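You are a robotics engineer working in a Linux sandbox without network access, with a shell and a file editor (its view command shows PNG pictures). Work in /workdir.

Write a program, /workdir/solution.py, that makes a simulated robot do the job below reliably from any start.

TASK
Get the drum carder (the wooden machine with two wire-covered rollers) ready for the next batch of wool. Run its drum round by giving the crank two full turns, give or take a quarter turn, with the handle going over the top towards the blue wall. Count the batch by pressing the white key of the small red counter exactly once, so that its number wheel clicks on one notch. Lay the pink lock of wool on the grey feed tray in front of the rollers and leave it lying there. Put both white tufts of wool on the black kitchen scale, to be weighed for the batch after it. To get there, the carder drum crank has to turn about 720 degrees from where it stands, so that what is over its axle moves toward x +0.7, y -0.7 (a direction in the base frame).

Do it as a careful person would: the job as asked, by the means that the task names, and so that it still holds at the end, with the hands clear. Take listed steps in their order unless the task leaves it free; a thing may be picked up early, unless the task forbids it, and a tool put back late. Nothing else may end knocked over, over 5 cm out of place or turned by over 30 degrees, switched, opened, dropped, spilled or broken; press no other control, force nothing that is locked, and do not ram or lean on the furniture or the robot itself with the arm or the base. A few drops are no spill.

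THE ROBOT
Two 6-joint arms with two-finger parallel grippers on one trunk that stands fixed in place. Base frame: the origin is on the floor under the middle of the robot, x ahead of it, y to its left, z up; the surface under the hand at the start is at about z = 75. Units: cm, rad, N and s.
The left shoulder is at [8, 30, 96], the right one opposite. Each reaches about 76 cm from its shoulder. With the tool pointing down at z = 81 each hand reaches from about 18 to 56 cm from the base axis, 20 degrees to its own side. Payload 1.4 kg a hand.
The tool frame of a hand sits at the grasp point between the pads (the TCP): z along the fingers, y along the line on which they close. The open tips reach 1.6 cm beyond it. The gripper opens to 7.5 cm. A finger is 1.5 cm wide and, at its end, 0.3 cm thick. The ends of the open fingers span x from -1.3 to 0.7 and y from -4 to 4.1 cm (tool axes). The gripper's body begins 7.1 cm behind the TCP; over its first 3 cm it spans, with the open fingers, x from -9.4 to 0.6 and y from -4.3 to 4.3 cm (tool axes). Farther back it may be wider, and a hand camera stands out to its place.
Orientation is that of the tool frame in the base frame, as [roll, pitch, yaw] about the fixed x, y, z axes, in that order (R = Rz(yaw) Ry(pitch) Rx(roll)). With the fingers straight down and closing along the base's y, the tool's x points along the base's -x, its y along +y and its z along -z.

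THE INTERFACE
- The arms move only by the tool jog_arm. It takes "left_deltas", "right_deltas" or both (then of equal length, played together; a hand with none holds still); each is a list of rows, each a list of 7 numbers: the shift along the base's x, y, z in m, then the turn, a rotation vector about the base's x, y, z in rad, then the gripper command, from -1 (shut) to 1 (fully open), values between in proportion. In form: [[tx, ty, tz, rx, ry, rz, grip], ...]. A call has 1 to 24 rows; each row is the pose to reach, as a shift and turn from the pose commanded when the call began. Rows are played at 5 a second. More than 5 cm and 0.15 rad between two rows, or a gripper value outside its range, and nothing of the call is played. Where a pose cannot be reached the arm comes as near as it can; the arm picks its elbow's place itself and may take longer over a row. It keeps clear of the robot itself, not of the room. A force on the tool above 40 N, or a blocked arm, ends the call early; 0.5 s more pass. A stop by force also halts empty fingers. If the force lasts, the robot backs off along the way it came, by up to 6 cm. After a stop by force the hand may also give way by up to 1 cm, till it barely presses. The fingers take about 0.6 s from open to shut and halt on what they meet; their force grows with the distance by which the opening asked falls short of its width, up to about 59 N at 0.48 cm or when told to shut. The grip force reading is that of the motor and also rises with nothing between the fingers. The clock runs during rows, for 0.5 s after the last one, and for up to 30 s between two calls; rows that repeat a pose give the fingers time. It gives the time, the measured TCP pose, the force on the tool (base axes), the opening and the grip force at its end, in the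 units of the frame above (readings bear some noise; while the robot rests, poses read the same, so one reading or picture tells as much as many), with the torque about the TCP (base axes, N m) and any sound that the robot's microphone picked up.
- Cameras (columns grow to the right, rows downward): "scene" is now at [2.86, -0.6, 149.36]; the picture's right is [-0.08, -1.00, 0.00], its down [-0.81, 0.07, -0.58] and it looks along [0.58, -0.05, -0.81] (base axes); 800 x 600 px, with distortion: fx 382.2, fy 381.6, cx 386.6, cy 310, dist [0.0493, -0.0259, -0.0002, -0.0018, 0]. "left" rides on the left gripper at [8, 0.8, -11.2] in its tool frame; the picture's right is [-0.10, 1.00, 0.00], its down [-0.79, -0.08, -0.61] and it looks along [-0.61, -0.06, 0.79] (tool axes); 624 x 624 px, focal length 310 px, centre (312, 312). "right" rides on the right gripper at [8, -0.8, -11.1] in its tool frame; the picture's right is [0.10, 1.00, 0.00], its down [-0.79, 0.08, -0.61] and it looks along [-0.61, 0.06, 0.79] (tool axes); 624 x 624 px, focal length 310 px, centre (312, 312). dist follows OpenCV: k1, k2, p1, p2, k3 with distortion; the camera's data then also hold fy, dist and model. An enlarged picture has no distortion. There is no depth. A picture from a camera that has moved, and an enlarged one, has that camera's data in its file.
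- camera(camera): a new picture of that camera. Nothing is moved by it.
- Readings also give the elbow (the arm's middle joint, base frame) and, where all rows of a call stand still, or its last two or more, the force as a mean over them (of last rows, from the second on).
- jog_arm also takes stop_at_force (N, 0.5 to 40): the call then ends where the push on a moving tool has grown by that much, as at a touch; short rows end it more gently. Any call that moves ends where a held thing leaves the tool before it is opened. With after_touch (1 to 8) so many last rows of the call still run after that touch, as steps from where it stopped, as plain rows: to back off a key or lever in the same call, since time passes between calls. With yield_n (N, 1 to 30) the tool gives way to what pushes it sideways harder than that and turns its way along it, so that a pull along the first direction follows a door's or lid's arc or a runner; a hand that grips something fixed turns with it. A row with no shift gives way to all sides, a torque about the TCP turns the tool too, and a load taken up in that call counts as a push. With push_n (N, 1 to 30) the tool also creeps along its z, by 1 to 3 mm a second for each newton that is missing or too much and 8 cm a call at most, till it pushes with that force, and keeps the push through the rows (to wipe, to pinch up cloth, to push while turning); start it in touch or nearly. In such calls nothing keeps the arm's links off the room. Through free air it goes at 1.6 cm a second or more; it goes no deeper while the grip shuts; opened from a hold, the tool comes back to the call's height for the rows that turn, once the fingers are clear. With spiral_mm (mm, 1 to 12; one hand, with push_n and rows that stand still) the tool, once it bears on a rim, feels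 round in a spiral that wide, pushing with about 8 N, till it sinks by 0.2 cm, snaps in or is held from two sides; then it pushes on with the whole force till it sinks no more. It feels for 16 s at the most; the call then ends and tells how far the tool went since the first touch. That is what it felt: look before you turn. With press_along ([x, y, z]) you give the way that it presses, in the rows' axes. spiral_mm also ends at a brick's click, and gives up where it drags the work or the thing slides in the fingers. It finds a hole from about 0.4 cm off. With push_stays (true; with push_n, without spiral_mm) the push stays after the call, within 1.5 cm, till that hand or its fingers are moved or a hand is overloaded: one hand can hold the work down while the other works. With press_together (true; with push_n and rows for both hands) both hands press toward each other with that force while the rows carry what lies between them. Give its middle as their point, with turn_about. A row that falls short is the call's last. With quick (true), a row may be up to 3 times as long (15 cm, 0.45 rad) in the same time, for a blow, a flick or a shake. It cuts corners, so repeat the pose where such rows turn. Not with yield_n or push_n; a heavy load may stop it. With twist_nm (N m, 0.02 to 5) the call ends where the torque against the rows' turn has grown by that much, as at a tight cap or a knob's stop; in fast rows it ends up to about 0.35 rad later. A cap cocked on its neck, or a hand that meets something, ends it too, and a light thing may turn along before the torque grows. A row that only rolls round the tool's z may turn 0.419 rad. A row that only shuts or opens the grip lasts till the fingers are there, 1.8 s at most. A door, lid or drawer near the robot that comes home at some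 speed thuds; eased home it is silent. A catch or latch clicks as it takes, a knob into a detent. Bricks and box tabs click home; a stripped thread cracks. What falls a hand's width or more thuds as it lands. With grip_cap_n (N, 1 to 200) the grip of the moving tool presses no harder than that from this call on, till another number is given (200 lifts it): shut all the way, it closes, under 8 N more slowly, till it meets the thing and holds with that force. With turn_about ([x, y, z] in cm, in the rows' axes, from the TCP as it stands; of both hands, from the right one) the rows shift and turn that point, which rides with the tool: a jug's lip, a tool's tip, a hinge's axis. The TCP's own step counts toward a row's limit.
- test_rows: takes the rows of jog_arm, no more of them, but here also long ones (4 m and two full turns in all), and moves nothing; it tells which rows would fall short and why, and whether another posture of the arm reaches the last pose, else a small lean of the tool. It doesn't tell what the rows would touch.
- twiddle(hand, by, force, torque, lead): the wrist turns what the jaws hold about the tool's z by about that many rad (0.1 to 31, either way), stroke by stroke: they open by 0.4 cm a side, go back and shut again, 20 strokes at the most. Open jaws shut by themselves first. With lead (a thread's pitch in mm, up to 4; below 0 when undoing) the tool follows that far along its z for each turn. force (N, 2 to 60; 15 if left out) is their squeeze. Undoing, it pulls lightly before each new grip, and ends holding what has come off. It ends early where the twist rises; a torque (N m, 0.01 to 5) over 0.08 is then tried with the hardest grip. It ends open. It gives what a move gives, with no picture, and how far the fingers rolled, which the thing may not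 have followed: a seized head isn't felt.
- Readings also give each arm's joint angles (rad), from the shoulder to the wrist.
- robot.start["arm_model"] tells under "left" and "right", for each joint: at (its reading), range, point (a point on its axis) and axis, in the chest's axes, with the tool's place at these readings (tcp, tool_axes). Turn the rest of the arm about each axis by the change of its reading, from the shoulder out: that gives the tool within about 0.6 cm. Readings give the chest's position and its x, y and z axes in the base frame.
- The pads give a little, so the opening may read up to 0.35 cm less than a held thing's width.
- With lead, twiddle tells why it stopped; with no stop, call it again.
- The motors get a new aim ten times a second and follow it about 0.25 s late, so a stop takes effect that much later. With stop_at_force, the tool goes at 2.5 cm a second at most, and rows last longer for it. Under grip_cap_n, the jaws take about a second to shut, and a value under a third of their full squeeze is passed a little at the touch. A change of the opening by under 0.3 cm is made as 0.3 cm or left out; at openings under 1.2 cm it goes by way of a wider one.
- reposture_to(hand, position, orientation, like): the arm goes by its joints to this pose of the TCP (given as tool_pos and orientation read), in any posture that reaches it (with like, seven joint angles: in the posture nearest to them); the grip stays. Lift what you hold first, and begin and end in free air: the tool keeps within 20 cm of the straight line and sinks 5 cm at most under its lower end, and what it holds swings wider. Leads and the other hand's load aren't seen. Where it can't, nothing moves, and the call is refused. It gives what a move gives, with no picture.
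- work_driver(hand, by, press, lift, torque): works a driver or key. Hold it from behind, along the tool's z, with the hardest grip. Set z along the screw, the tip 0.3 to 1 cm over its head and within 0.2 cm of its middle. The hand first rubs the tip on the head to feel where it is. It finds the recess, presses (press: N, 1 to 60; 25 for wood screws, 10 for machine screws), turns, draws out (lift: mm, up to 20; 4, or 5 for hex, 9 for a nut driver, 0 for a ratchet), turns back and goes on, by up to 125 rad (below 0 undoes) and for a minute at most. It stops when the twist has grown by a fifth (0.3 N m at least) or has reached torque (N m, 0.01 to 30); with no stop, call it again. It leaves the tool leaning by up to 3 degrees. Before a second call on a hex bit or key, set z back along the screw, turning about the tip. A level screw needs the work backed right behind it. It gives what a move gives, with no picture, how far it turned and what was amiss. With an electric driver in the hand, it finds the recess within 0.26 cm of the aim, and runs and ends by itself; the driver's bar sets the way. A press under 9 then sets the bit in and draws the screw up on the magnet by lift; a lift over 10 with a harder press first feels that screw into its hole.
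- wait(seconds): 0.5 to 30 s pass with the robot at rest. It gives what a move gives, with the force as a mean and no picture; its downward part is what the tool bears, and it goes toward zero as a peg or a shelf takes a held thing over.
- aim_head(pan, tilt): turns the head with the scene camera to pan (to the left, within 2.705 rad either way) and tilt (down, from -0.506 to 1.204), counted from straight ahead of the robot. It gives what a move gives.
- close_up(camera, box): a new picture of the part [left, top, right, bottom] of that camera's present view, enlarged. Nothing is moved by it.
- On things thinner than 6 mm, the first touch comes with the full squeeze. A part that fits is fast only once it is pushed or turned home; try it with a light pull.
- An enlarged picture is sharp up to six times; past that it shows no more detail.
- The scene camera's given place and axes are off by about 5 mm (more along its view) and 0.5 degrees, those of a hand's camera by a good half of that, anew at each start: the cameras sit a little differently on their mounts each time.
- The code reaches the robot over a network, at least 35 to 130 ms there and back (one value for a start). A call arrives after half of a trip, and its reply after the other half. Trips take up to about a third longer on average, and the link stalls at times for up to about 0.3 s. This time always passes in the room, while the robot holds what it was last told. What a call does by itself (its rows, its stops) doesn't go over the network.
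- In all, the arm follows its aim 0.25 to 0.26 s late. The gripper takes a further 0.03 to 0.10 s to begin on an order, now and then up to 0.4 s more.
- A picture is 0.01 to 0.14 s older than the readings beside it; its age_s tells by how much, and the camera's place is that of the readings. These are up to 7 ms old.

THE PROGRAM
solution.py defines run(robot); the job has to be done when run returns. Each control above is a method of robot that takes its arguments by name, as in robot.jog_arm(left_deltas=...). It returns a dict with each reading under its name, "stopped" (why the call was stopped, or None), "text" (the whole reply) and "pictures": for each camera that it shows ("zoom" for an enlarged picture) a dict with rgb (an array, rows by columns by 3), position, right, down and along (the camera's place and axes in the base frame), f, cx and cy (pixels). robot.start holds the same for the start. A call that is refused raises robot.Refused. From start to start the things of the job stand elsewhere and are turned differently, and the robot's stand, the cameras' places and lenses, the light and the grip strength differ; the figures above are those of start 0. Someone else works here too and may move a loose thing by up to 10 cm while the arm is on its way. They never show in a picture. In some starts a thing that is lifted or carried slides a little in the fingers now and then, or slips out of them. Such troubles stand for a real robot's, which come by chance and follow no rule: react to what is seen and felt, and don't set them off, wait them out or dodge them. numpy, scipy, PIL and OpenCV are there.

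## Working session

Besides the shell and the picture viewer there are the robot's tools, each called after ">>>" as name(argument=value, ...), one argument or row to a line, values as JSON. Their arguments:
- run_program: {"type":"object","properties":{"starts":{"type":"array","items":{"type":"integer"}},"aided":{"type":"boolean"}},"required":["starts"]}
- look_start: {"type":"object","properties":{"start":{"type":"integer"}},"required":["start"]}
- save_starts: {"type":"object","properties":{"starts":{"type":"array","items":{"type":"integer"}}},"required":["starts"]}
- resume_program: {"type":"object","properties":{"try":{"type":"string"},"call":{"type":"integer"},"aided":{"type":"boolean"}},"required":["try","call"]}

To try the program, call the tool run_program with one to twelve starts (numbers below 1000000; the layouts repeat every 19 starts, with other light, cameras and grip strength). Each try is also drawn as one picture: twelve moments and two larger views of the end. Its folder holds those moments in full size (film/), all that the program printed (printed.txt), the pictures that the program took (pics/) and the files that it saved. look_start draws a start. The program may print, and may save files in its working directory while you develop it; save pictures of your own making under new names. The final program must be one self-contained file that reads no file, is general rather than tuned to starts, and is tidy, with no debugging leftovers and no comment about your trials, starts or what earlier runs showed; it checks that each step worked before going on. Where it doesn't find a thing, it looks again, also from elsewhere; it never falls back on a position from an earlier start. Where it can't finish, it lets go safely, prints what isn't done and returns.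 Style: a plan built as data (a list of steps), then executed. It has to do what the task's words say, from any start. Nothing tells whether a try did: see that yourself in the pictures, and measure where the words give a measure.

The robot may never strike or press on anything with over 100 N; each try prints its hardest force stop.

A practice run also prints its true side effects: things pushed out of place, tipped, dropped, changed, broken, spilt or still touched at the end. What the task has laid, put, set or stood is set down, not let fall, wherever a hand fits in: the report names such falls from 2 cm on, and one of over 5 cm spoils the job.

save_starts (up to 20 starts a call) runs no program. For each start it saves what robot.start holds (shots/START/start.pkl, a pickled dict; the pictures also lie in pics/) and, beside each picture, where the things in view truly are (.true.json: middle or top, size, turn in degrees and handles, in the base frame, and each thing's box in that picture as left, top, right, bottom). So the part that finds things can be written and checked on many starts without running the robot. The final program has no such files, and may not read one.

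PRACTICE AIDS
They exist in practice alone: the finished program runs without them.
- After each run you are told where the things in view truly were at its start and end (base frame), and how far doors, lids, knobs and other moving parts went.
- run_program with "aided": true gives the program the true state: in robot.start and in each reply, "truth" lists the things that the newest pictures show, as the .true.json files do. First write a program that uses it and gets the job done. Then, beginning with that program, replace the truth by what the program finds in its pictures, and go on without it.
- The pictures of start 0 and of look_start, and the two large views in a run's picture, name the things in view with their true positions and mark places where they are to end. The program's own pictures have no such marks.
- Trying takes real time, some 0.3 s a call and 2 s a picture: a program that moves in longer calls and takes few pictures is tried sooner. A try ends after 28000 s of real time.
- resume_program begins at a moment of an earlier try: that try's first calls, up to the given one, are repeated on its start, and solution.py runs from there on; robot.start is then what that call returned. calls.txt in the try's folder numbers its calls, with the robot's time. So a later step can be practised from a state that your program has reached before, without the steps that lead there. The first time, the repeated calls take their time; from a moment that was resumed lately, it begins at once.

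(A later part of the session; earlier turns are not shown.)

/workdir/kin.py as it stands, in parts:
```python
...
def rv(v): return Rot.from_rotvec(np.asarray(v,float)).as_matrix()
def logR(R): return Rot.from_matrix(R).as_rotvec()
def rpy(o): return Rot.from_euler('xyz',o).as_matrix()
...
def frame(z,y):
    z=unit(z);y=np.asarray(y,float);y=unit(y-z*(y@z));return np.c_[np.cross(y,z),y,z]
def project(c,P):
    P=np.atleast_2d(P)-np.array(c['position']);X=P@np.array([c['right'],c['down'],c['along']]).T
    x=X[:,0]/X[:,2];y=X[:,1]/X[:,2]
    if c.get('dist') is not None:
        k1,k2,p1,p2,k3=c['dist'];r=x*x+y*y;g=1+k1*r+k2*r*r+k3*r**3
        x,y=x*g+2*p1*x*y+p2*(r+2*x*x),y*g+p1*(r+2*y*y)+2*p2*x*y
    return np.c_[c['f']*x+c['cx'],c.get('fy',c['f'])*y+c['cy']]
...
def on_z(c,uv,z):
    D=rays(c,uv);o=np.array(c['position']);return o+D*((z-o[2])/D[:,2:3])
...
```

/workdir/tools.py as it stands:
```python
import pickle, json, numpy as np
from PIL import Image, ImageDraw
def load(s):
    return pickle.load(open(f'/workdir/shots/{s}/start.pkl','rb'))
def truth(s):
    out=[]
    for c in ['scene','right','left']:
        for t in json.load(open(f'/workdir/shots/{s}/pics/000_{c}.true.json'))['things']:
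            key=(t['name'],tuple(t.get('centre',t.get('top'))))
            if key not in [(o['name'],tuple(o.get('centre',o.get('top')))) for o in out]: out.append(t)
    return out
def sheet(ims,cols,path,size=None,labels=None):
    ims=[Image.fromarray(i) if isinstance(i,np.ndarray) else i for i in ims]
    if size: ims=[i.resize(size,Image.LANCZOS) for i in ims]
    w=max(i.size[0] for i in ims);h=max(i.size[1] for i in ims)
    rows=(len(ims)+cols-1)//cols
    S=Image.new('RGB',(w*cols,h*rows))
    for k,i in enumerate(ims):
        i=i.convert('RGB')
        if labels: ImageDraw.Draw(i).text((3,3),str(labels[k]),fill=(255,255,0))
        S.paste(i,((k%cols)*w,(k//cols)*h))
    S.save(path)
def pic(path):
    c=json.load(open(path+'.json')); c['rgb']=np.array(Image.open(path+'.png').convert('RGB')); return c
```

View /workdir/runs/003_start0/film.png

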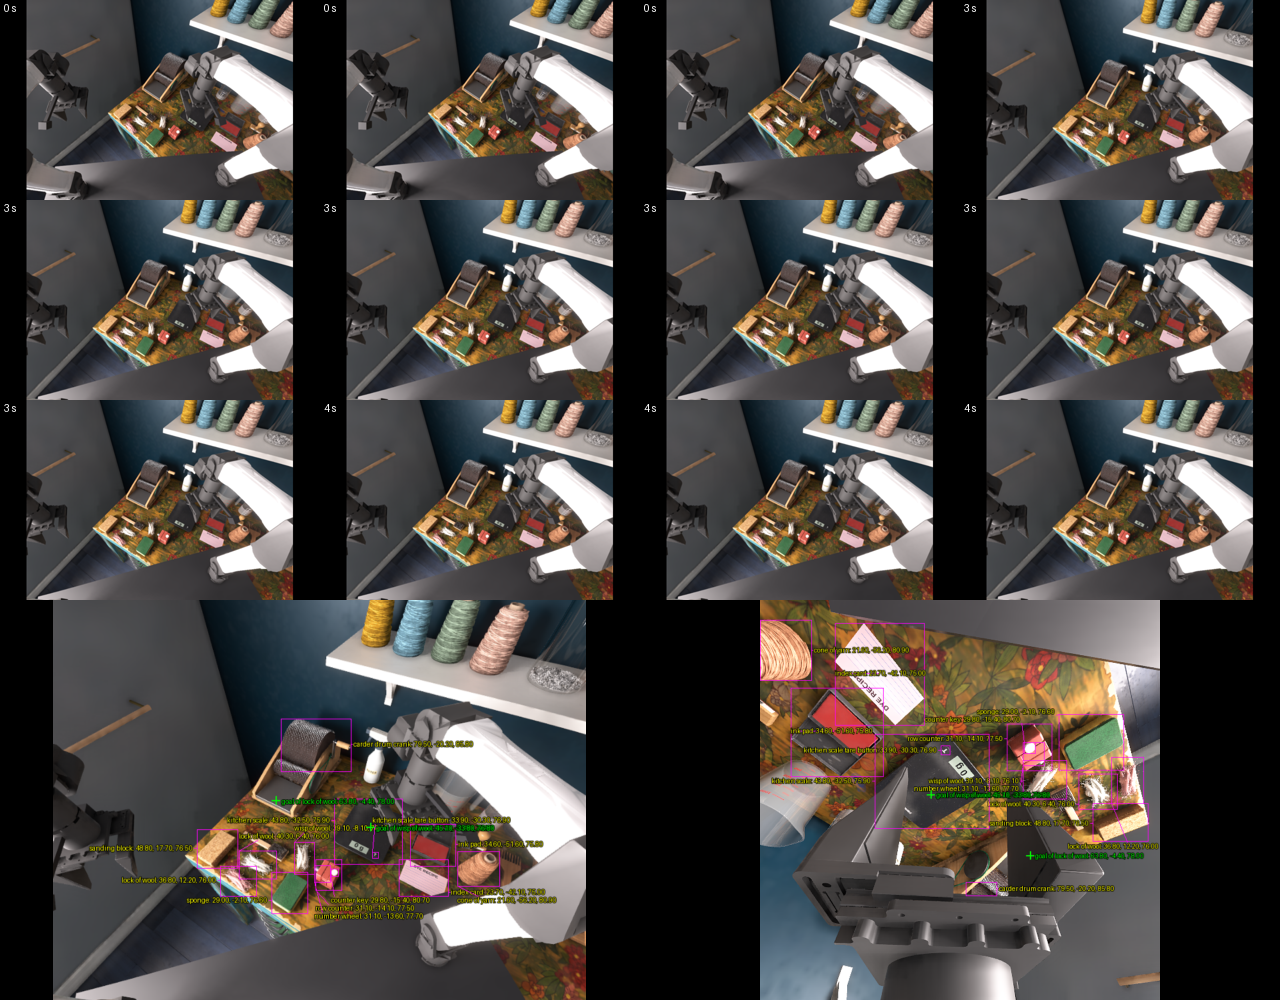

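```bash
cd /workdir; cat > crankplan.py <<'E'
from tools import *; from kin import *
np.set_printoptions(precision=2,suppress=True,linewidth=200)
O=np.array([79.5,-20.2,0]); F=np.array([[.7071,-.7071,0],[-.7071,-.7071,0],[0,0,1]])
L=lambda P:(np.atleast_2d(P)-O)@F.T
d0=load(0)['pictures']['scene'];d12=dict(load(12)['pictures']['scene']); d12['position']=d12['position']+np.array([3.5,10.6,0])
if __name__=='__main__':
    print('shelf corner',L(tri([(d0,(490,64)),(d12,(315,38))])))
    print('shelf back', L(tri([(d0,(584,138)),(d12,(421,88))])))
    print('beaker',L(on_z(d0,[[583,288]],75)),'jug',L(on_z(d0,[[640,325]],75)))
def hull(open_):
    P=[]
    for s in(-1,1):
        for t in np.linspace(0,1,6):
            z=1.6-8.2*t; th=0.3+2.3*t
            for x in np.linspace(-1.3-5.5*t,0.7,3):
                for y in (open_/2,open_/2+th): P.append((x,s*y,z))
    for z in(-7.1,-10.1):
        for x in(-9.4,-4.4,0.6):
            for y in(-4.3,0,4.3): P.append((x,y,z))
    for z in(-13,-17,-21,-24):
        for a in np.arange(8)*np.pi/4: P.append((-4.4+3.3*np.cos(a),3.3*np.sin(a),z))
    for dx in(-1.6,1.6):
        for dy in(-1.6,1.6):
            for dz in(-2.4,.8): P.append((8.6+dx,-.8+dy,-11.2+dz))
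    return np.array(P)
def clear(P):
    Q=L(P);u,w,z=Q.T
    table=(z-75).min()
    sc=np.sqrt(np.maximum(abs(u+16.5)-11,0)**2+np.maximum(abs(w-33.9)-8.5,0)**2+np.maximum(z-76.8,0)**2).min()
    bot=np.sqrt(np.maximum(np.hypot(u-8.2,w-25)-3.4,0)**2+np.maximum(z-98,0)**2).min()
    noz=np.sqrt(np.maximum(abs(u-8.2)-1.5,0)**2+np.maximum(abs(w-24.5)-4.5,0)**2+np.maximum(abs(z-94)-4,0)**2).min()
    car=np.sqrt(np.maximum(np.hypot(u,z-85.8)-7.8,0)**2+np.maximum(w-10.9,0)**2).min()
    side=np.sqrt(np.maximum(w-10,0)**2+np.maximum(z-95,0)**2).min()
    return np.array([table,sc,min(bot,noz),car,side])
if __name__=='__main__':
  A=Arm(load(0),'right');H=hull(2.1)
  for flip in(1,-1):
    for al in(15,30,45,60,75,90):
        for be in(10,25,40,55,70):
            a,b=np.radians([al,be])
            z=np.array([np.cos(b)*np.cos(a),-np.sin(b),-np.cos(b)*np.sin(a)])@F
            y=flip*np.array([np.sin(a),0,np.cos(a)])@F
            R=frame(z,y);q=np.array([0,1.2,1.8,0.3,1.57,0]);err=0;mar=9;cl=np.ones(5)*99;Qs=[]
            for th in np.arange(12)*np.pi/6:
                p=O+np.array([6.7*np.sin(th),14.3,85.8+6.7*np.cos(th)])@F
                q,e=A.ik(p,R,q);err=max(err,e);Qs.append(q)
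                cl=np.minimum(cl,clear(p+H@R.T))
            Qs=np.array(Qs)
            if err<0.5: print(flip,al,be,'cl',cl.round(1),'qmin',Qs.min(0),'qmax',Qs.max(0))
E
python3 crankplan.py
```

```text
shelf corner [[ -8.01  10.05 122.65]]
shelf back [[ 13.73  22.9  106.06]]
beaker [[ 9.2  38.43 75.  ]] jug [[ 7.11 52.89 75.  ]]
1 15 10 cl [1.3 0.3 2.  0.  0. ] qmin [ 0.01  0.76  1.38 -0.9   2.16  1.8 ] qmax [ 0.23  1.2   1.88 -0.54  2.37  1.89]
1 15 25 cl [0.6 0.  0.  0.  0. ] qmin [-0.07  0.75  1.44 -1.08  1.82  1.75] qmax [ 0.13  1.21  1.97 -0.68  2.03  1.8 ]
1 15 40 cl [-0.2  0.   0.   1.8  2.7] qmin [-0.16  0.78  1.39 -1.18  1.48  1.72] qmax [ 0.03  1.25  1.98 -0.74  1.67  1.76]
1 15 55 cl [-1.   0.3  0.   1.7  2.6] qmin [-0.23  0.86  1.23 -1.2   1.15  1.72] qmax [-0.07  1.34  1.9  -0.73  1.32  1.75]
1 15 70 cl [-1.7  0.4  0.   1.7  2.6] qmin [-0.28  0.97  0.91 -1.18  0.84  1.74] qmax [-0.14  1.5   1.74 -0.65  0.98  1.76]
1 30 25 cl [1.6 0.7 0.  0.  0. ] qmin [-0.09  0.67  1.35 -0.69  1.75  1.9 ] qmax [ 0.11  1.1   1.91 -0.27  1.93  2.  ]
1 30 40 cl [0.1 0.3 0.  1.8 2.7] qmin [-0.17  0.71  1.33 -0.87  1.43  1.87] qmax [ 0.01  1.17  1.95 -0.41  1.6   1.94]
1 30 55 cl [-1.4  0.6  0.   1.7  2.6] qmin [-0.24  0.81  1.19 -0.98  1.12  1.87] qmax [-0.08  1.28  1.89 -0.48  1.27  1.92]
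1 30 70 cl [-2.8  0.5  0.   1.7  2.6] qmin [-0.29  0.95  0.9  -1.04  0.82  1.9 ] qmax [-0.15  1.47  1.75 -0.5   0.95  1.94]
1 45 55 cl [-1.5  0.   0.   1.7  2.6] qmin [-0.25  0.78  1.1  -0.75  1.05  2.  ] qmax [-0.09  1.26  1.84 -0.22  1.19  2.06]
-1 15 10 cl [1.7 3.7 5.  0.  0. ] qmin [ 0.13  0.96  0.87 -0.58  2.28 -1.3 ] qmax [ 0.34  1.39  1.46 -0.25  2.47 -1.18]
-1 15 25 cl [1.5 2.9 3.1 0.  0. ] qmin [ 0.08  0.84  1.21 -0.88  1.97 -1.35] qmax [ 0.3   1.27  1.72 -0.52  2.18 -1.29]
-1 15 40 cl [1.3 2.8 1.  0.8 1.7] qmin [ 0.01  0.78  1.39 -1.08  1.65 -1.38] qmax [ 0.23  1.22  1.89 -0.69  1.86 -1.34]
-1 15 55 cl [0.9 2.5 0.  1.3 2.2] qmin [-0.08  0.77  1.45 -1.22  1.31 -1.4 ] qmax [ 0.13  1.23  1.98 -0.79  1.51 -1.36]
-1 15 70 cl [0.4 1.4 0.  1.5 2.4] qmin [-0.16  0.8   1.39 -1.3   0.97 -1.39] qmax [ 0.03  1.27  1.98 -0.85  1.15 -1.36]
-1 30 10 cl [2.1 5.8 4.3 0.  0. ] qmin [ 0.11  0.93  0.51 -0.09  2.16 -1.08] qmax [ 0.31  1.38  1.31  0.35  2.32 -0.92]
-1 30 25 cl [2.1 4.2 2.2 0.  0. ] qmin [ 0.06  0.78  1.07 -0.47  1.88 -1.17] qmax [ 0.27  1.17  1.64 -0.06  2.06 -1.06]
-1 30 40 cl [2.1 3.3 0.2 0.8 1.7] qmin [-0.01  0.7   1.3  -0.74  1.57 -1.21] qmax [ 0.2   1.11  1.84 -0.31  1.77 -1.13]
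-1 30 55 cl [2.2 2.8 0.  1.3 2.2] qmin [-0.09  0.69  1.38 -0.94  1.25 -1.23] qmax [ 0.11  1.13  1.95 -0.5   1.44 -1.17]
-1 30 70 cl [0.4 1.6 0.  1.5 2.4] qmin [-0.17  0.74  1.35 -1.11  0.93 -1.2 ] qmax [ 0.01  1.2   1.96 -0.64  1.11 -1.16]
-1 45 25 cl [1.9 5.5 1.  0.  0. ] qmin [ 0.02  0.78  0.69 -0.07  1.74 -1.03] qmax [ 0.22  1.22  1.46  0.44  1.89 -0.89]
-1 45 40 cl [2.  3.7 0.  0.8 1.7] qmin [-0.04  0.68  1.07 -0.39  1.46 -1.07] qmax [ 0.15  1.1   1.71  0.08  1.63 -0.96]
-1 45 55 cl [1.8 3.  0.  1.3 2.2] qmin [-0.12  0.66  1.22 -0.66  1.17 -1.07] qmax [ 0.07  1.08  1.86 -0.18  1.34 -0.99]
-1 45 70 cl [-0.7  2.   0.   1.5  2.4] qmin [-0.19  0.71  1.25 -0.91  0.88 -1.03] qmax [-0.01  1.16  1.91 -0.41  1.04 -0.96]
-1 60 40 cl [2.  4.1 0.  0.8 1.7] qmin [-0.08  0.72  0.57 -0.05  1.33 -0.96] qmax [ 0.1   1.25  1.51  0.57  1.46 -0.83]
-1 60 55 cl [1.6 2.8 0.  1.3 2.2] qmin [-0.15  0.67  0.94 -0.38  1.06 -0.94] qmax [ 0.03  1.13  1.71  0.17  1.21 -0.83]
-1 60 70 cl [-1.5  1.8  0.   1.5  2.4] qmin [-0.21  0.71  1.08 -0.72  0.8  -0.85] qmax [-0.05  1.17  1.82 -0.17  0.95 -0.77]
-1 75 55 cl [1.6 2.1 0.  1.3 2.2] qmin [-0.18  0.74  0.24 -0.11  0.94 -0.82] qmax [-0.02  1.43  1.53  0.71  1.06 -0.7 ]
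-1 75 70 cl [-1.9  0.5  0.   1.5  2.4] qmin [-0.23  0.74  0.81 -0.53  0.72 -0.69] qmax [-0.08  1.25  1.7   0.09  0.85 -0.59]
-1 90 70 cl [-1.9  0.   0.   1.5  2.4] qmin [-0.25  0.8   0.24 -0.36  0.63 -0.52] qmax [-0.11  1.48  1.56  0.51  0.74 -0.41]
```

```bash
cd /workdir; cat > dev.py <<'E'
import sys, pickle, json
import numpy as np
from kin import *
np.set_printoptions(precision=2,suppress=True,linewidth=200)
class Bot:
    def __init__(s,robot):
        s.r=robot;s.last=robot.start;s.grip={'left':1,'right':1};s.log=[]
    def pose(s,h): return np.array(s.last[h+'_tool_pos']),rpy(s.last[h+'_orientation'])
    def note(s,tag,h='right'):
        r=s.last
        ex=[l for l in r['text'].split('\n') if not any(l.startswith(k) for k in('time','left_','right_','chest','head'))]
        print(tag,'t',r['time'],r[h+'_tool_pos'],r[h+'_orientation'],'F',r[h+'_contact_force'],'w',r[h+'_gripper_width'],'q',r[h+'_joint angles'],r['stopped'],ex)
    def rows(s,h,rows,**k):
        for i in range(0,len(rows),24):
            part=np.array(rows[i:i+24],float)
            if i:
                b=np.array(rows[i-1],float);part[:,:3]-=b[:3]
                for p in part: p[3:6]=logR(rv(p[3:6])@rv(b[3:6]).T)
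            s.last=s.r.jog_arm(**{h+'_deltas':part.tolist()},**k)
            if s.last['stopped']: break
        s.grip[h]=rows[-1][6]
        return s.last
    def go(s,h,p,R=None,grip=None,step=3.0,**k):
        p0,R0=s.pose(h);R=R0 if R is None else R
        d=np.array(p,float)-p0;w=logR(R@R0.T);g=s.grip[h] if grip is None else grip
        n=int(max(np.linalg.norm(d)/step,np.linalg.norm(w)/0.12))+1
        return s.rows(h,[list(d/100*(i+1)/n)+list(w*(i+1)/n)+[g] for i in range(n)],**k)
    def shot(s,cam,tag='',box=None):
        r=s.r.camera(camera=cam) if box is None else s.r.close_up(camera=cam,box=[int(b) for b in box])
        c=r['pictures'][cam if box is None else 'zoom']
        s.log.append(dict(tag=tag,cam=cam,pic=c,read={k:v for k,v in s.last.items() if k!='pictures'},truth=r.get('truth')))
        return c
    def zoom(s,cam,c,P,w,tag=''):
        u,v=project(c,np.array(P,float))[0];H,W=c['rgb'].shape[:2];h=w*H/W
        u=np.clip(u,w,W-w);v=np.clip(v,h,H-h)
        return s.shot(cam,tag,[u-w,v-h,u+w,v+h])
    def save(s): pickle.dump(s.log,open('log.pkl','wb'))
def down(yaw,tilt,az):
    """tool down, tool x toward -yaw direction; leaned by tilt toward azimuth az (deg)"""
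    yaw,tilt,az=np.radians([yaw,tilt,az])
    return rv(tilt*np.array([np.sin(az),-np.cos(az),0]))@rv([0,0,yaw])@np.diag([-1.,1,-1])
F=np.array([[.7071,-.7071,0],[-.7071,-.7071,0],[0,0,1]])
def crankR(al,be):
    a,b=np.radians([al,be])
    return frame(np.array([np.cos(b)*np.cos(a),-np.sin(b),-np.cos(b)*np.sin(a)])@F,-np.array([np.sin(a),0,np.cos(a)])@F)
E
cat > solution.py <<'E'
import sys
sys.path.insert(0,'/workdir')
from dev import *
def run(robot):
    b=Bot(robot);h='right'
    robot.aim_head(pan=-0.25,tilt=0.9)
    b.go(h,[24,-48,100],down(-45,15,-45));b.note('park')
    c=b.shot('scene','wide')
    for P,w in [((72,-20,82),100),((65,-42,84),100),((33,-10,76),100),((39,8,76),100),((44,-30,76),100),((55,-10,76),100)]:
        b.zoom('scene',c,P,w,'tile')
    for tag,p,R,g in [('a',[32,-15,95],down(20,10,20),1),('key',[30,-15.4,86],down(20,0,20),-1),('wisp',[39,-8,83],down(0,5,30),.5),('lock',[40,6,83],down(45,15,45),.5),
                      ('up',[45,0,92],down(30,25,30),.5),('tray',[61,-6,88],down(25,40,25),.5),('up',[50,-20,92],down(10,30,10),.5),('scale',[45,-33,84],down(0,10,0),.5),('c0',[48,-28,96],crankR(20,37),1),('c1',[62,-29.5,94],crankR(20,37),1)]:
        b.go(h,p,R,g);b.note(tag)
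        b.shot(h,tag)
        if tag in('key','c0','c1','tray'):
            p,R=b.pose(h);b.zoom('scene',c,p-6*R[:,2],110,tag+'_s')
    b.save()
E
```

```text
(no output)
```

>>> run_program(
  starts=[0],
  aided=true,
)

```text
start 0: the program ran to its end; ended at 27 s after 33 calls; force stops 0; side effects: none; picture: runs/004_start0/film.png
truly, at the start (base frame, cm): carder drum crank middle [79.5, -20.2, 85.8], turned to 0.0 degrees (shut 0.0, open 360.0); counter key middle [29.8, -15.4, 80.7], slid to -0.0 (shut 0.0, open 0.5); lock of wool middle [36.8, 12.2, 76.0], turned 37.0 degrees; feed tray of the carder top [63.8, -4.4, 78.0], turned -135.0 degrees; lock of wool middle [40.3, 6.4, 76.0], turned -135.0 degrees; kitchen scale pan top [45.1, -33.8, 76.8], turned -135.0 degrees; wisp of wool middle [39.1, -8.1, 76.1], turned -14.0 degrees; number wheel middle [31.1, -13.6, 77.7], turned to -0.0 degrees (shut 0.0, open 360.0); row counter middle [31.1, -14.1, 77.5], turned -135.0 degrees; kitchen scale tare button middle [33.9, -30.3, 76.9], slid to -0.0 (shut 0.0, open 0.2); sponge middle [29.0, -2.1, 76.6]; kitchen scale middle [43.8, -32.5, 75.9], turned -135.0 degrees; sanding block middle [48.8, 17.7, 76.5], turned -45.0 degrees; index card middle [23.7, -42.1, 75.0], turned -135.0 degrees; wire drum brush middle [47.0, 3.2, 76.1], turned -135.0 degrees; ink pad middle [34.6, -51.6, 75.8], turned -135.0 degrees
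truly, at the end (base frame, cm): carder drum crank middle [79.5, -20.2, 85.8], turned to 0.0 degrees (shut 0.0, open 360.0); counter key middle [29.8, -15.4, 80.7], slid to -0.0 (shut 0.0, open 0.5); lock of wool middle [36.8, 12.2, 76.0], turned 37.0 degrees; feed tray of the carder top [63.8, -4.4, 78.0], turned -135.0 degrees; lock of wool middle [40.3, 6.4, 76.0], turned -135.0 degrees; kitchen scale pan top [45.1, -33.8, 76.8], turned -135.0 degrees; wisp of wool middle [39.1, -8.1, 76.1], turned -14.0 degrees; mister trigger middle [69.9, -40.4, 92.6], turned to -0.0 degrees (shut 0.0, open 20.0); water mister middle [67.8, -42.5, 86.0], turned -135.0 degrees; carder feed roller middle [70.8, -12.5, 81.6], turned to 0.0 degrees (shut 0.0, open 360.0); kitchen scale middle [43.8, -32.5, 75.9], turned -135.0 degrees; kitchen scale tare button middle [33.9, -30.3, 76.9], slid to -0.0 (shut 0.0, open 0.2); sanding block middle [48.8, 17.7, 76.5], turned -45.0 degrees; cone of yarn middle [71.4, -36.1, 128.9], turned -135.0 degrees; cone of yarn middle [64.2, -41.6, 128.9], turned -135.0 degrees; measuring jug middle [45.3, -62.2, 82.2], turned -115.0 degrees
truly, parts that move: carder drum crank turns from 0 (shut) to 360 (open) degrees: 0 at the start, 0 to 0 on the way, 0 at the end; counter key slides from 0 (shut) to 5 (open) mm: -0 at the start, -0 to -0 on the way, -0 at the end; number wheel turns from 0 (shut) to 360 (open) degrees: -0 at the start, -0 to -0 on the way, -0 at the end; kitchen scale tare button slides from 0 (shut) to 2 (open) mm: -0 at the start, -0 to -0 on the way, -0 at the end; top notions cabinet drawer slides from 0 (shut) to 315 (open) mm: 0 at the start, 0 to 0 on the way, 0 at the end; carder feed roller turns from 0 (shut) to 360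 (open) degrees: 0 at the start, 0 to 0 on the way, 0 at the end; mister trigger turns from 0 (shut) to 20 (open) degrees: -0 at the start, -0 to -0 on the way, -0 at the end
park t 3.8 [23.88, -47.74, 99.81] [-3.134, 0.255, 2.353] F [-3.9, 4.6, -4.9] w 7.5 q [-0.777, -0.141, 0.0, 1.873, 1.157, 1.58, 0.01] None ["right joints allow a turn about the tool's z of: [2.094, -2.094]"]
a t 7.7 [31.99, -15.65, 95.08] [3.136, 0.182, -2.801] F [-4.7, -3.0, -2.9] w 7.5 q [0.496, 0.099, 0.0, 1.822, 1.04, 1.593, 0.152] None ["right joints allow a turn about the tool's z of: [1.92, -2.269]"]
key t 9.2 [30.3, -14.96, 86.35] [-3.141, 0.011, -2.782] F [0.5, 0.2, 2.5] w 0.0 q [0.529, 0.302, 0.0, 1.951, 0.878, 1.573, 0.169] None ["right joints allow a turn about the tool's z of: [1.92, -2.269]"]
wisp t 11.0 [38.77, -8.16, 83.05] [3.091, 0.07, -3.135] F [-2.8, -1.9, -0.7] w 5.63 q [0.529, 0.644, 0.0, 1.569, 0.845, 1.562, 0.522] None ["right joints allow a turn about the tool's z of: [1.571, -2.618]"]
lock t 13.1 [40.06, 6.11, 83.02] [3.135, 0.264, -2.378] F [-8.2, -9.2, -0.4] w 5.63 q [0.812, 0.911, 0.0, 1.093, 0.874, 1.576, 0.045] None ["right joints allow a turn about the tool's z of: [2.094, -2.094]"]
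up t 14.8 [44.94, -0.06, 90.87] [-3.133, 0.415, -2.595] F [-1.6, -0.9, -2.1] w 5.63 q [0.665, 0.668, 0.0, 1.225, 0.836, 1.627, 0.11] None ["right joints allow a turn about the tool's z of: [1.92, -2.269]"]
tray t 17.0 [60.95, -5.95, 89.31] [3.138, 0.714, -2.719] F [2.6, 1.1, 1.2] w 5.63 q [0.41, 0.887, 0.0, 1.016, 0.525, 1.559, -0.01] None ["right joints allow a turn about the tool's z of: [2.094, -2.094]"]
up t 19.2 [50.3, -19.96, 91.22] [-3.14, 0.522, -2.955] F [8.8, 2.8, 0.5] w 5.63 q [0.227, 0.419, 0.0, 1.627, 0.574, 1.592, 0.035] None ["right joints allow a turn about the tool's z of: [2.094, -2.094]"]
scale t 21.2 [44.74, -33.17, 84.78] [-3.138, 0.183, 3.135] F [-4.7, 0.6, 1.5] w 5.63 q [-0.077, 0.534, 0.0, 1.663, 0.761, 1.562, -0.07] None ["right joints allow a turn about the tool's z of: [2.094, -1.92]"]
c0 t 24.7 [48.18, -27.89, 95.83] [-1.855, 0.213, -1.752] F [0.6, 0.0, 0.0] w 7.5 q [0.297, 0.091, 0.0, 2.559, -0.778, 1.972, -1.229] None ["right joints allow a turn about the tool's z of: [3.316, -0.698]"]
c1 t 26.5 [61.89, -29.43, 94.19] [-1.841, 0.209, -1.74] F [-7.0, -0.7, 1.8] w 7.5 q [0.161, 0.541, 0.0, 2.019, -0.716, 1.834, -1.281] None ["right joints allow a turn about the tool's z of: [3.316, -0.698]"]
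```

```bash
cd /workdir; python3 -c "
from tools import *
G=pickle.load(open('runs/004_start0/log.pkl','rb'))
print([g['tag'] for g in G])
D={g['tag']:g for g in G}
sheet([D[t]['pic']['rgb'] for t in ('wide','key_s','c0_s','c1_s')],2,'tmp/a.png')
sheet([D[t]['pic']['rgb'] for t in ('key','wisp','lock','tray','scale','c1')],3,'tmp/b.png')
seen=set()
for g in G:
  for t in (g['truth'] or []):
    if t['name'] not in seen and any(w in t['name'] for w in('mister','jug','beak','roller','glass')): seen.add(t['name']);print(t)
"
```

```text
['wide', 'tile', 'tile', 'tile', 'tile', 'tile', 'tile', 'a', 'key', 'key_s', 'wisp', 'lock', 'up', 'tray', 'tray_s', 'up', 'scale', 'c0', 'c0_s', 'c1', 'c1_s']
{'name': 'measuring jug', 'centre': [45.3, -62.2, 82.2], 'size': [17.3, 12.0, 14.5], 'yaw': -115.0, 'tilt': 0, 'foot_top_z': [75.0, 89.5], 'handles': [[41.9, -69.5, 83.0]]}
{'name': 'carder feed roller', 'centre': [70.8, -12.5, 81.6], 'moves': 'turns', 'axis': [-0.71, -0.71, 0.0], 'pivot': [71.3, -11.9, 81.6], 'now': 0.0, 'shut_open': [0.0, 360.0]}
{'name': 'mister trigger', 'centre': [69.9, -40.4, 92.6], 'handles': [[70.4, -39.9, 92.1]], 'moves': 'turns', 'axis': [-0.71, 0.71, 0.0], 'pivot': [69.6, -40.7, 94.9], 'now': -0.0, 'shut_open': [0.0, 20.0]}
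{'name': 'water mister', 'centre': [67.8, -42.5, 86.0], 'size': [9.8, 6.2, 22.1], 'yaw': -135.0, 'tilt': 0, 'foot_top_z': [75.0, 97.1]}
{'name': 'dye beaker', 'centre': [57.3, -53.0, 79.7], 'size': [7.5, 7.1, 9.5], 'yaw': -135.0, 'tilt': 0, 'foot_top_z': [75.0, 84.5]}
```

View /workdir/tmp/a.png

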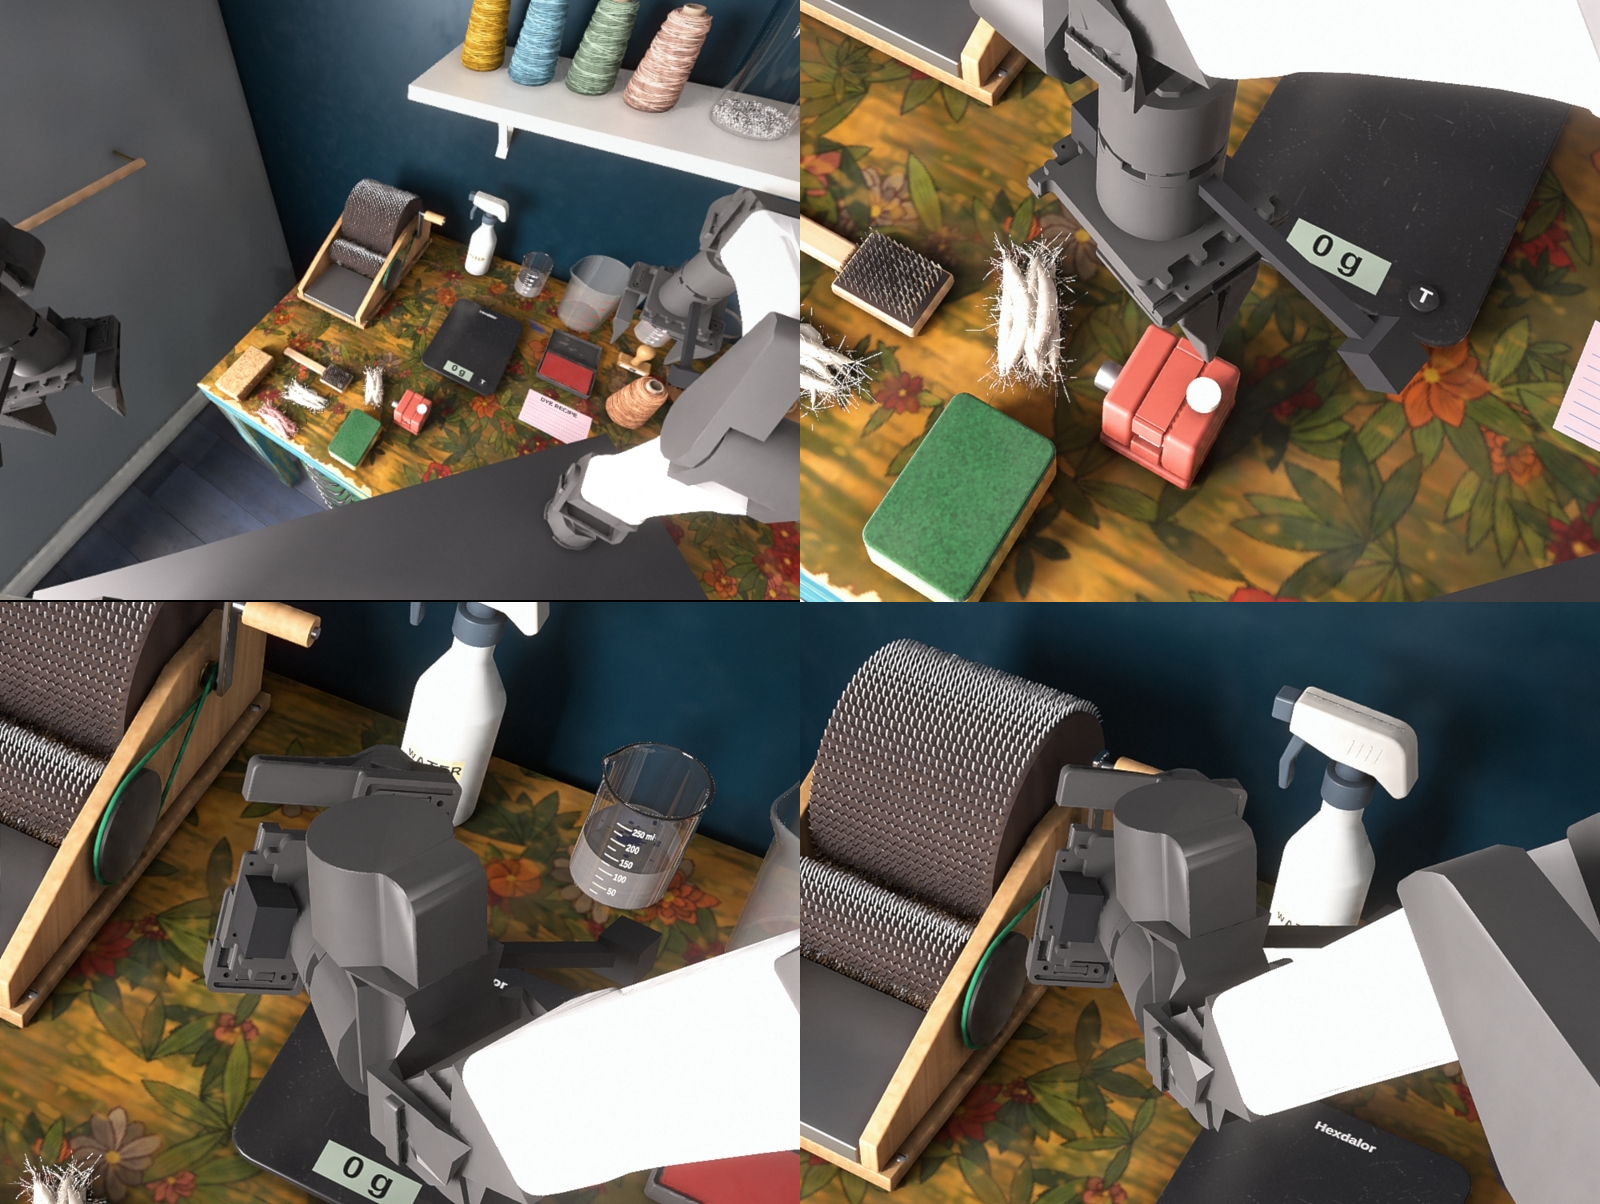

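View /workdir/tmp/b.png

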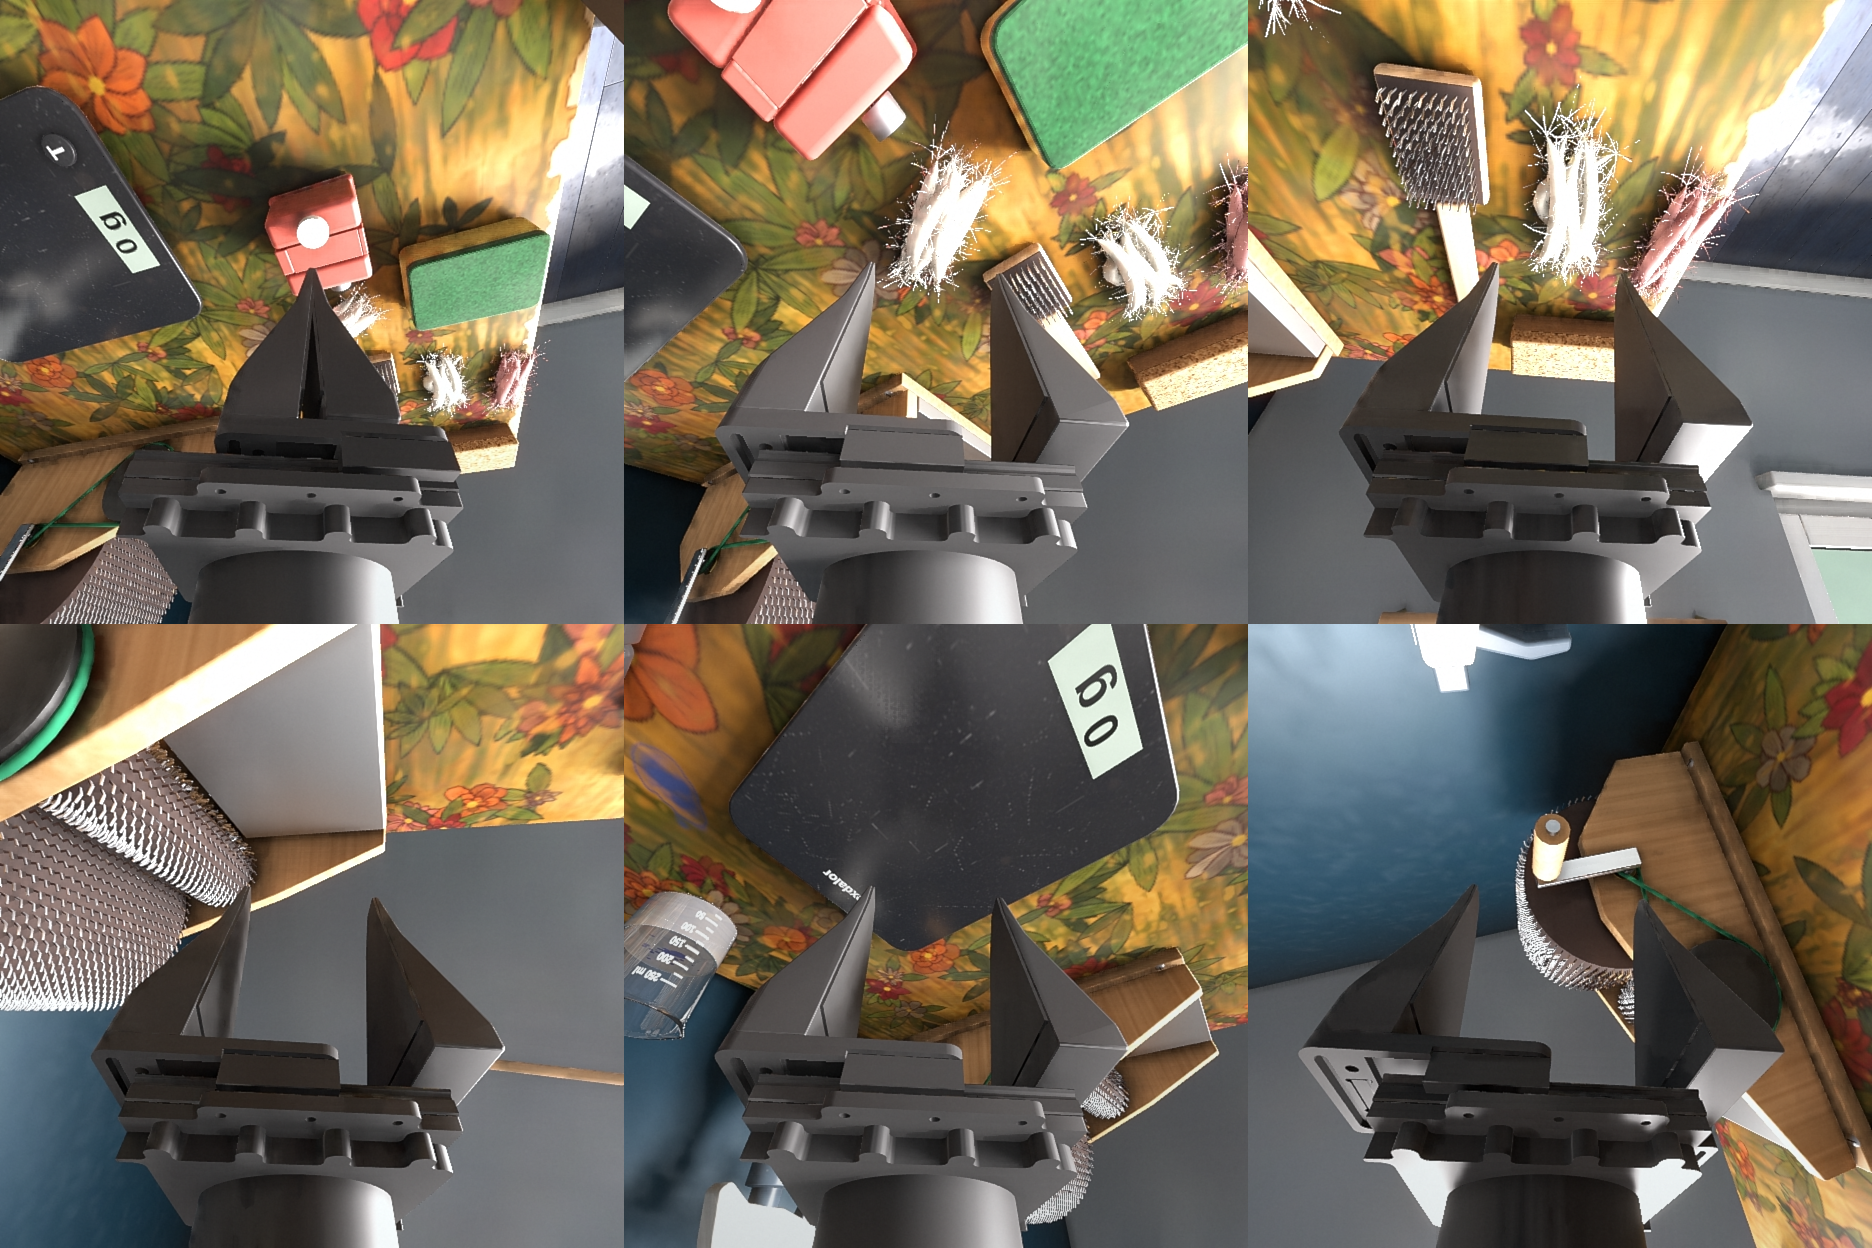

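```bash
cd /workdir; cat > reg.py <<'E'
from tools import *; from kin import *
from scipy.optimize import least_squares
np.set_printoptions(precision=2,suppress=True,linewidth=200)
def axes(c): return np.array([c['right'],c['down'],c['along']]).T
def moved(c,w,t):
    d=dict(c);A=rv(w)@axes(c);d['right'],d['down'],d['along']=A.T;d['position']=np.array(c['position'])+t;return d
X0,X1,Y0,Y1,S=10,95,-70,30,12
gx,gy=np.meshgrid(np.arange(X0,X1,1/S),np.arange(Y0,Y1,1/S))
def ortho(c,z=75,rng=45):
    P=np.c_[gx.ravel(),gy.ravel(),np.full(gx.size,z)]
    uv=project(c,P).astype(np.float32);d=(P-c['position'])@np.array(c['along'])
    uv[(d<1)|(np.linalg.norm(P-c['position'],axis=1)>rng)]=-9
    uv=uv.reshape(*gx.shape,2)
    return cv2.remap(c['rgb'],uv[...,0],uv[...,1],cv2.INTER_LINEAR),uv
sift=cv2.SIFT_create(contrastThreshold=0.01)
def feats(im):
    g=cv2.cvtColor(im,cv2.COLOR_RGB2GRAY);m=cv2.erode((im.max(2)>0).astype(np.uint8),np.ones((9,9)))
    g=cv2.createCLAHE(3,(16,16)).apply(g)
    k,d=sift.detectAndCompute(g,m);return np.array([p.pt for p in k]),d
def register(mapf,c,prior=0.5):
    im,uv=ortho(c);k,d=feats(im);K,D=mapf
    m=cv2.BFMatcher().knnMatch(d,D,k=2);m=[a for a,b in m if a.distance<.85*b.distance and np.linalg.norm(k[a.queryIdx]-K[a.trainIdx])<8*S]
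    a=k[[x.queryIdx for x in m]];b=K[[x.trainIdx for x in m]]
    H,inl=cv2.findHomography(a,b,cv2.RANSAC,3.0);inl=inl[:,0]>0
    W=lambda p:np.c_[p[:,0]/S+X0,p[:,1]/S+Y0,np.full(len(p),75.)]
    px=project(c,W(a[inl]));P=W(b[inl])
    r=least_squares(lambda x:np.r_[(project(moved(c,x[:3],x[3:]),P)-px).ravel()],np.zeros(6),loss='soft_l1')
    return r.x,inl.sum(),np.sqrt(np.mean(r.fun**2))
if __name__=='__main__':
    G=pickle.load(open('runs/004_start0/log.pkl','rb'))
    M=ortho(G[0]['pic'],rng=200)[0]
    for g in G[1:7]:
        im,_=ortho(g['pic'],rng=200);m=cv2.erode((im.max(2)>0).astype(np.uint8),np.ones((5,5)))>0;M[m]=im[m]
    Image.fromarray(M[::-1]).save('tmp/a.png');mf=feats(M)
    for g in G:
        if g['cam']!='right':continue
        try:
            x,n,e=register(mf,g['pic']);c=g['pic'];p=np.array(g['read']['right_tool_pos']);R=rpy(g['read']['right_orientation'])
            dt=x[3:]+(rv(x[:3])-np.eye(3))@(p-c['position'])
            print(g['tag'],n,round(e,2),'rot base',np.degrees(x[:3]),'tool',np.degrees(R.T@x[:3]),'cam dt',x[3:],'tcp dt',dt)
        except Exception as ex: print(g['tag'],'fail',str(ex)[:50])
    k=G[3]['pic'];print(project(k,[29.8,-15.4,81.1]))
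E
python3 reg.py
```

```text
a 773 0.51 rot base [-0.48  0.17  1.69] tool [ 0.08  0.33 -1.74] cam dt [ 1.37 -0.85  0.11] tcp dt [ 1.22 -0.67  0.05]
key 903 0.45 rot base [-0.17  0.2   1.78] tool [ 0.07  0.25 -1.78] cam dt [ 1.53 -0.9   0.04] tcp dt [ 1.38 -0.71  0.01]
wisp 741 0.45 rot base [-0.25  0.27  1.98] tool [ 0.11  0.37 -1.98] cam dt [ 1.54 -1.16  0.02] tcp dt [ 1.44 -0.91 -0.03]
lock 531 0.59 rot base [-1.06  0.12  1.9 ] tool [ 0.16  0.83 -2.  ] cam dt [ 1.83 -1.   -0.01] tcp dt [ 1.55 -0.93 -0.17]
up 751 0.42 rot base [-1.29  0.02  2.2 ] tool [ 0.11  0.67 -2.46] cam dt [ 1.51 -0.86  0.  ] tcp dt [ 1.25 -0.65 -0.15]
tray 415 0.38 rot base [-1.74  0.22  1.79] tool [-0.04  0.92 -2.33] cam dt [ 1.56 -1.08  0.29] tcp dt [ 1.35 -0.81  0.05]
up 1383 0.42 rot base [-0.83  0.34  2.11] tool [-0.4   0.48 -2.21] cam dt [ 1.39 -0.97  0.16] tcp dt [ 1.24 -0.6   0.04]
scale 997 0.52 rot base [0.4  0.25 2.07] tool [-0.77  0.24 -1.96] cam dt [ 1.43 -0.96  0.14] tcp dt [ 1.36 -0.53  0.1 ]
c0 914 0.35 rot base [-2.42  1.05  0.78] tool [-0.75  0.1  -2.65] cam dt [ 1.55 -0.59  0.52] tcp dt [ 1.42 -0.53  0.02]
c1 313 0.57 rot base [-2.24  1.22  1.08] tool [-1.03 -0.21 -2.56] cam dt [ 1.68 -0.53  0.51] tcp dt [ 1.51 -0.4  -0.01]
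[[529.42 295.29]]
```

```bash
cd /workdir; cat > meas.py <<'E'
from reg import *
G=pickle.load(open('runs/004_start0/log.pkl','rb'))
M=ortho(G[0]['pic'],rng=200)[0]
for g in G[1:7]:
    im,_=ortho(g['pic'],rng=200);m=cv2.erode((im.max(2)>0).astype(np.uint8),np.ones((5,5)))>0;M[m]=im[m]
mf=feats(M);C={}
for g in G:
    if g['tag'] in('c0','c1','tray','scale','key','wisp','lock'):
        x,n,e=register(mf,g['pic']);C[g['tag']]=moved(g['pic'],x[:3],x[3:])
C['s']=G[1]['pic'];C['s2']=G[2]['pic'];C['s3']=G[3]['pic'];C['s5']=G[5]['pic'];C['wide']=G[0]['pic']
pickle.dump(C,open('tmp/C.pkl','wb'))
E
python3 meas.py; cat > meas2.py <<'E'
from reg import *
C=pickle.load(open('tmp/C.pkl','rb'))
F=np.array([[.7071,-.7071,0],[-.7071,-.7071,0],[0,0,1]]);O=np.array([80.8,-20.7,0])
def plane(c,fn,a,b,S=22):
    A,B=np.meshgrid(np.arange(a[0],a[1],1/S),np.arange(b[1],b[0],-1/S))
    P=fn(A.ravel(),B.ravel())@F+O;uv=project(c,P).astype(np.float32).reshape(*A.shape,2)
    im=cv2.remap(c['rgb'],uv[...,0],uv[...,1],cv2.INTER_CUBIC);im=(255*(im/255)**.75).astype(np.uint8)
    for x in range(int(a[0]),int(a[1])):
        if x%2==0: cv2.putText(im,str(x),(int((x-a[0])*S)-6,12),0,.35,(255,255,0))
        for y in range(int(b[0]),int(b[1])): cv2.circle(im,(int((x-a[0])*S),int((b[1]-y)*S)),1 if (x%5 or y%5) else 2,(0,255,255),-1)
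    for y in range(int(b[0]),int(b[1])):
        if y%2==0: cv2.putText(im,str(y),(0,int((b[1]-y)*S)+4),0,.35,(255,255,0))
    return im
if __name__=='__main__':
    side=lambda w:(lambda u,z:np.c_[u,np.full(len(u),w),z])
    top=lambda z:(lambda u,w:np.c_[u,-w,np.full(len(u),z)])
    sheet([plane(C['s'],side(9),(-27,14),(74,97)),plane(C['c0'],side(9),(-27,14),(74,97)),plane(C['s'],top(78),(-27,14),(-12,11)),plane(C['c1'],side(9),(-27,14),(74,97)),plane(C['tray'],top(78),(-27,14),(-12,11)),plane(C['tray'],side(-7.5),(-27,14),(74,97))],2,'tmp/a.png')
E
python3 meas2.py
```

```text
(no output)
```

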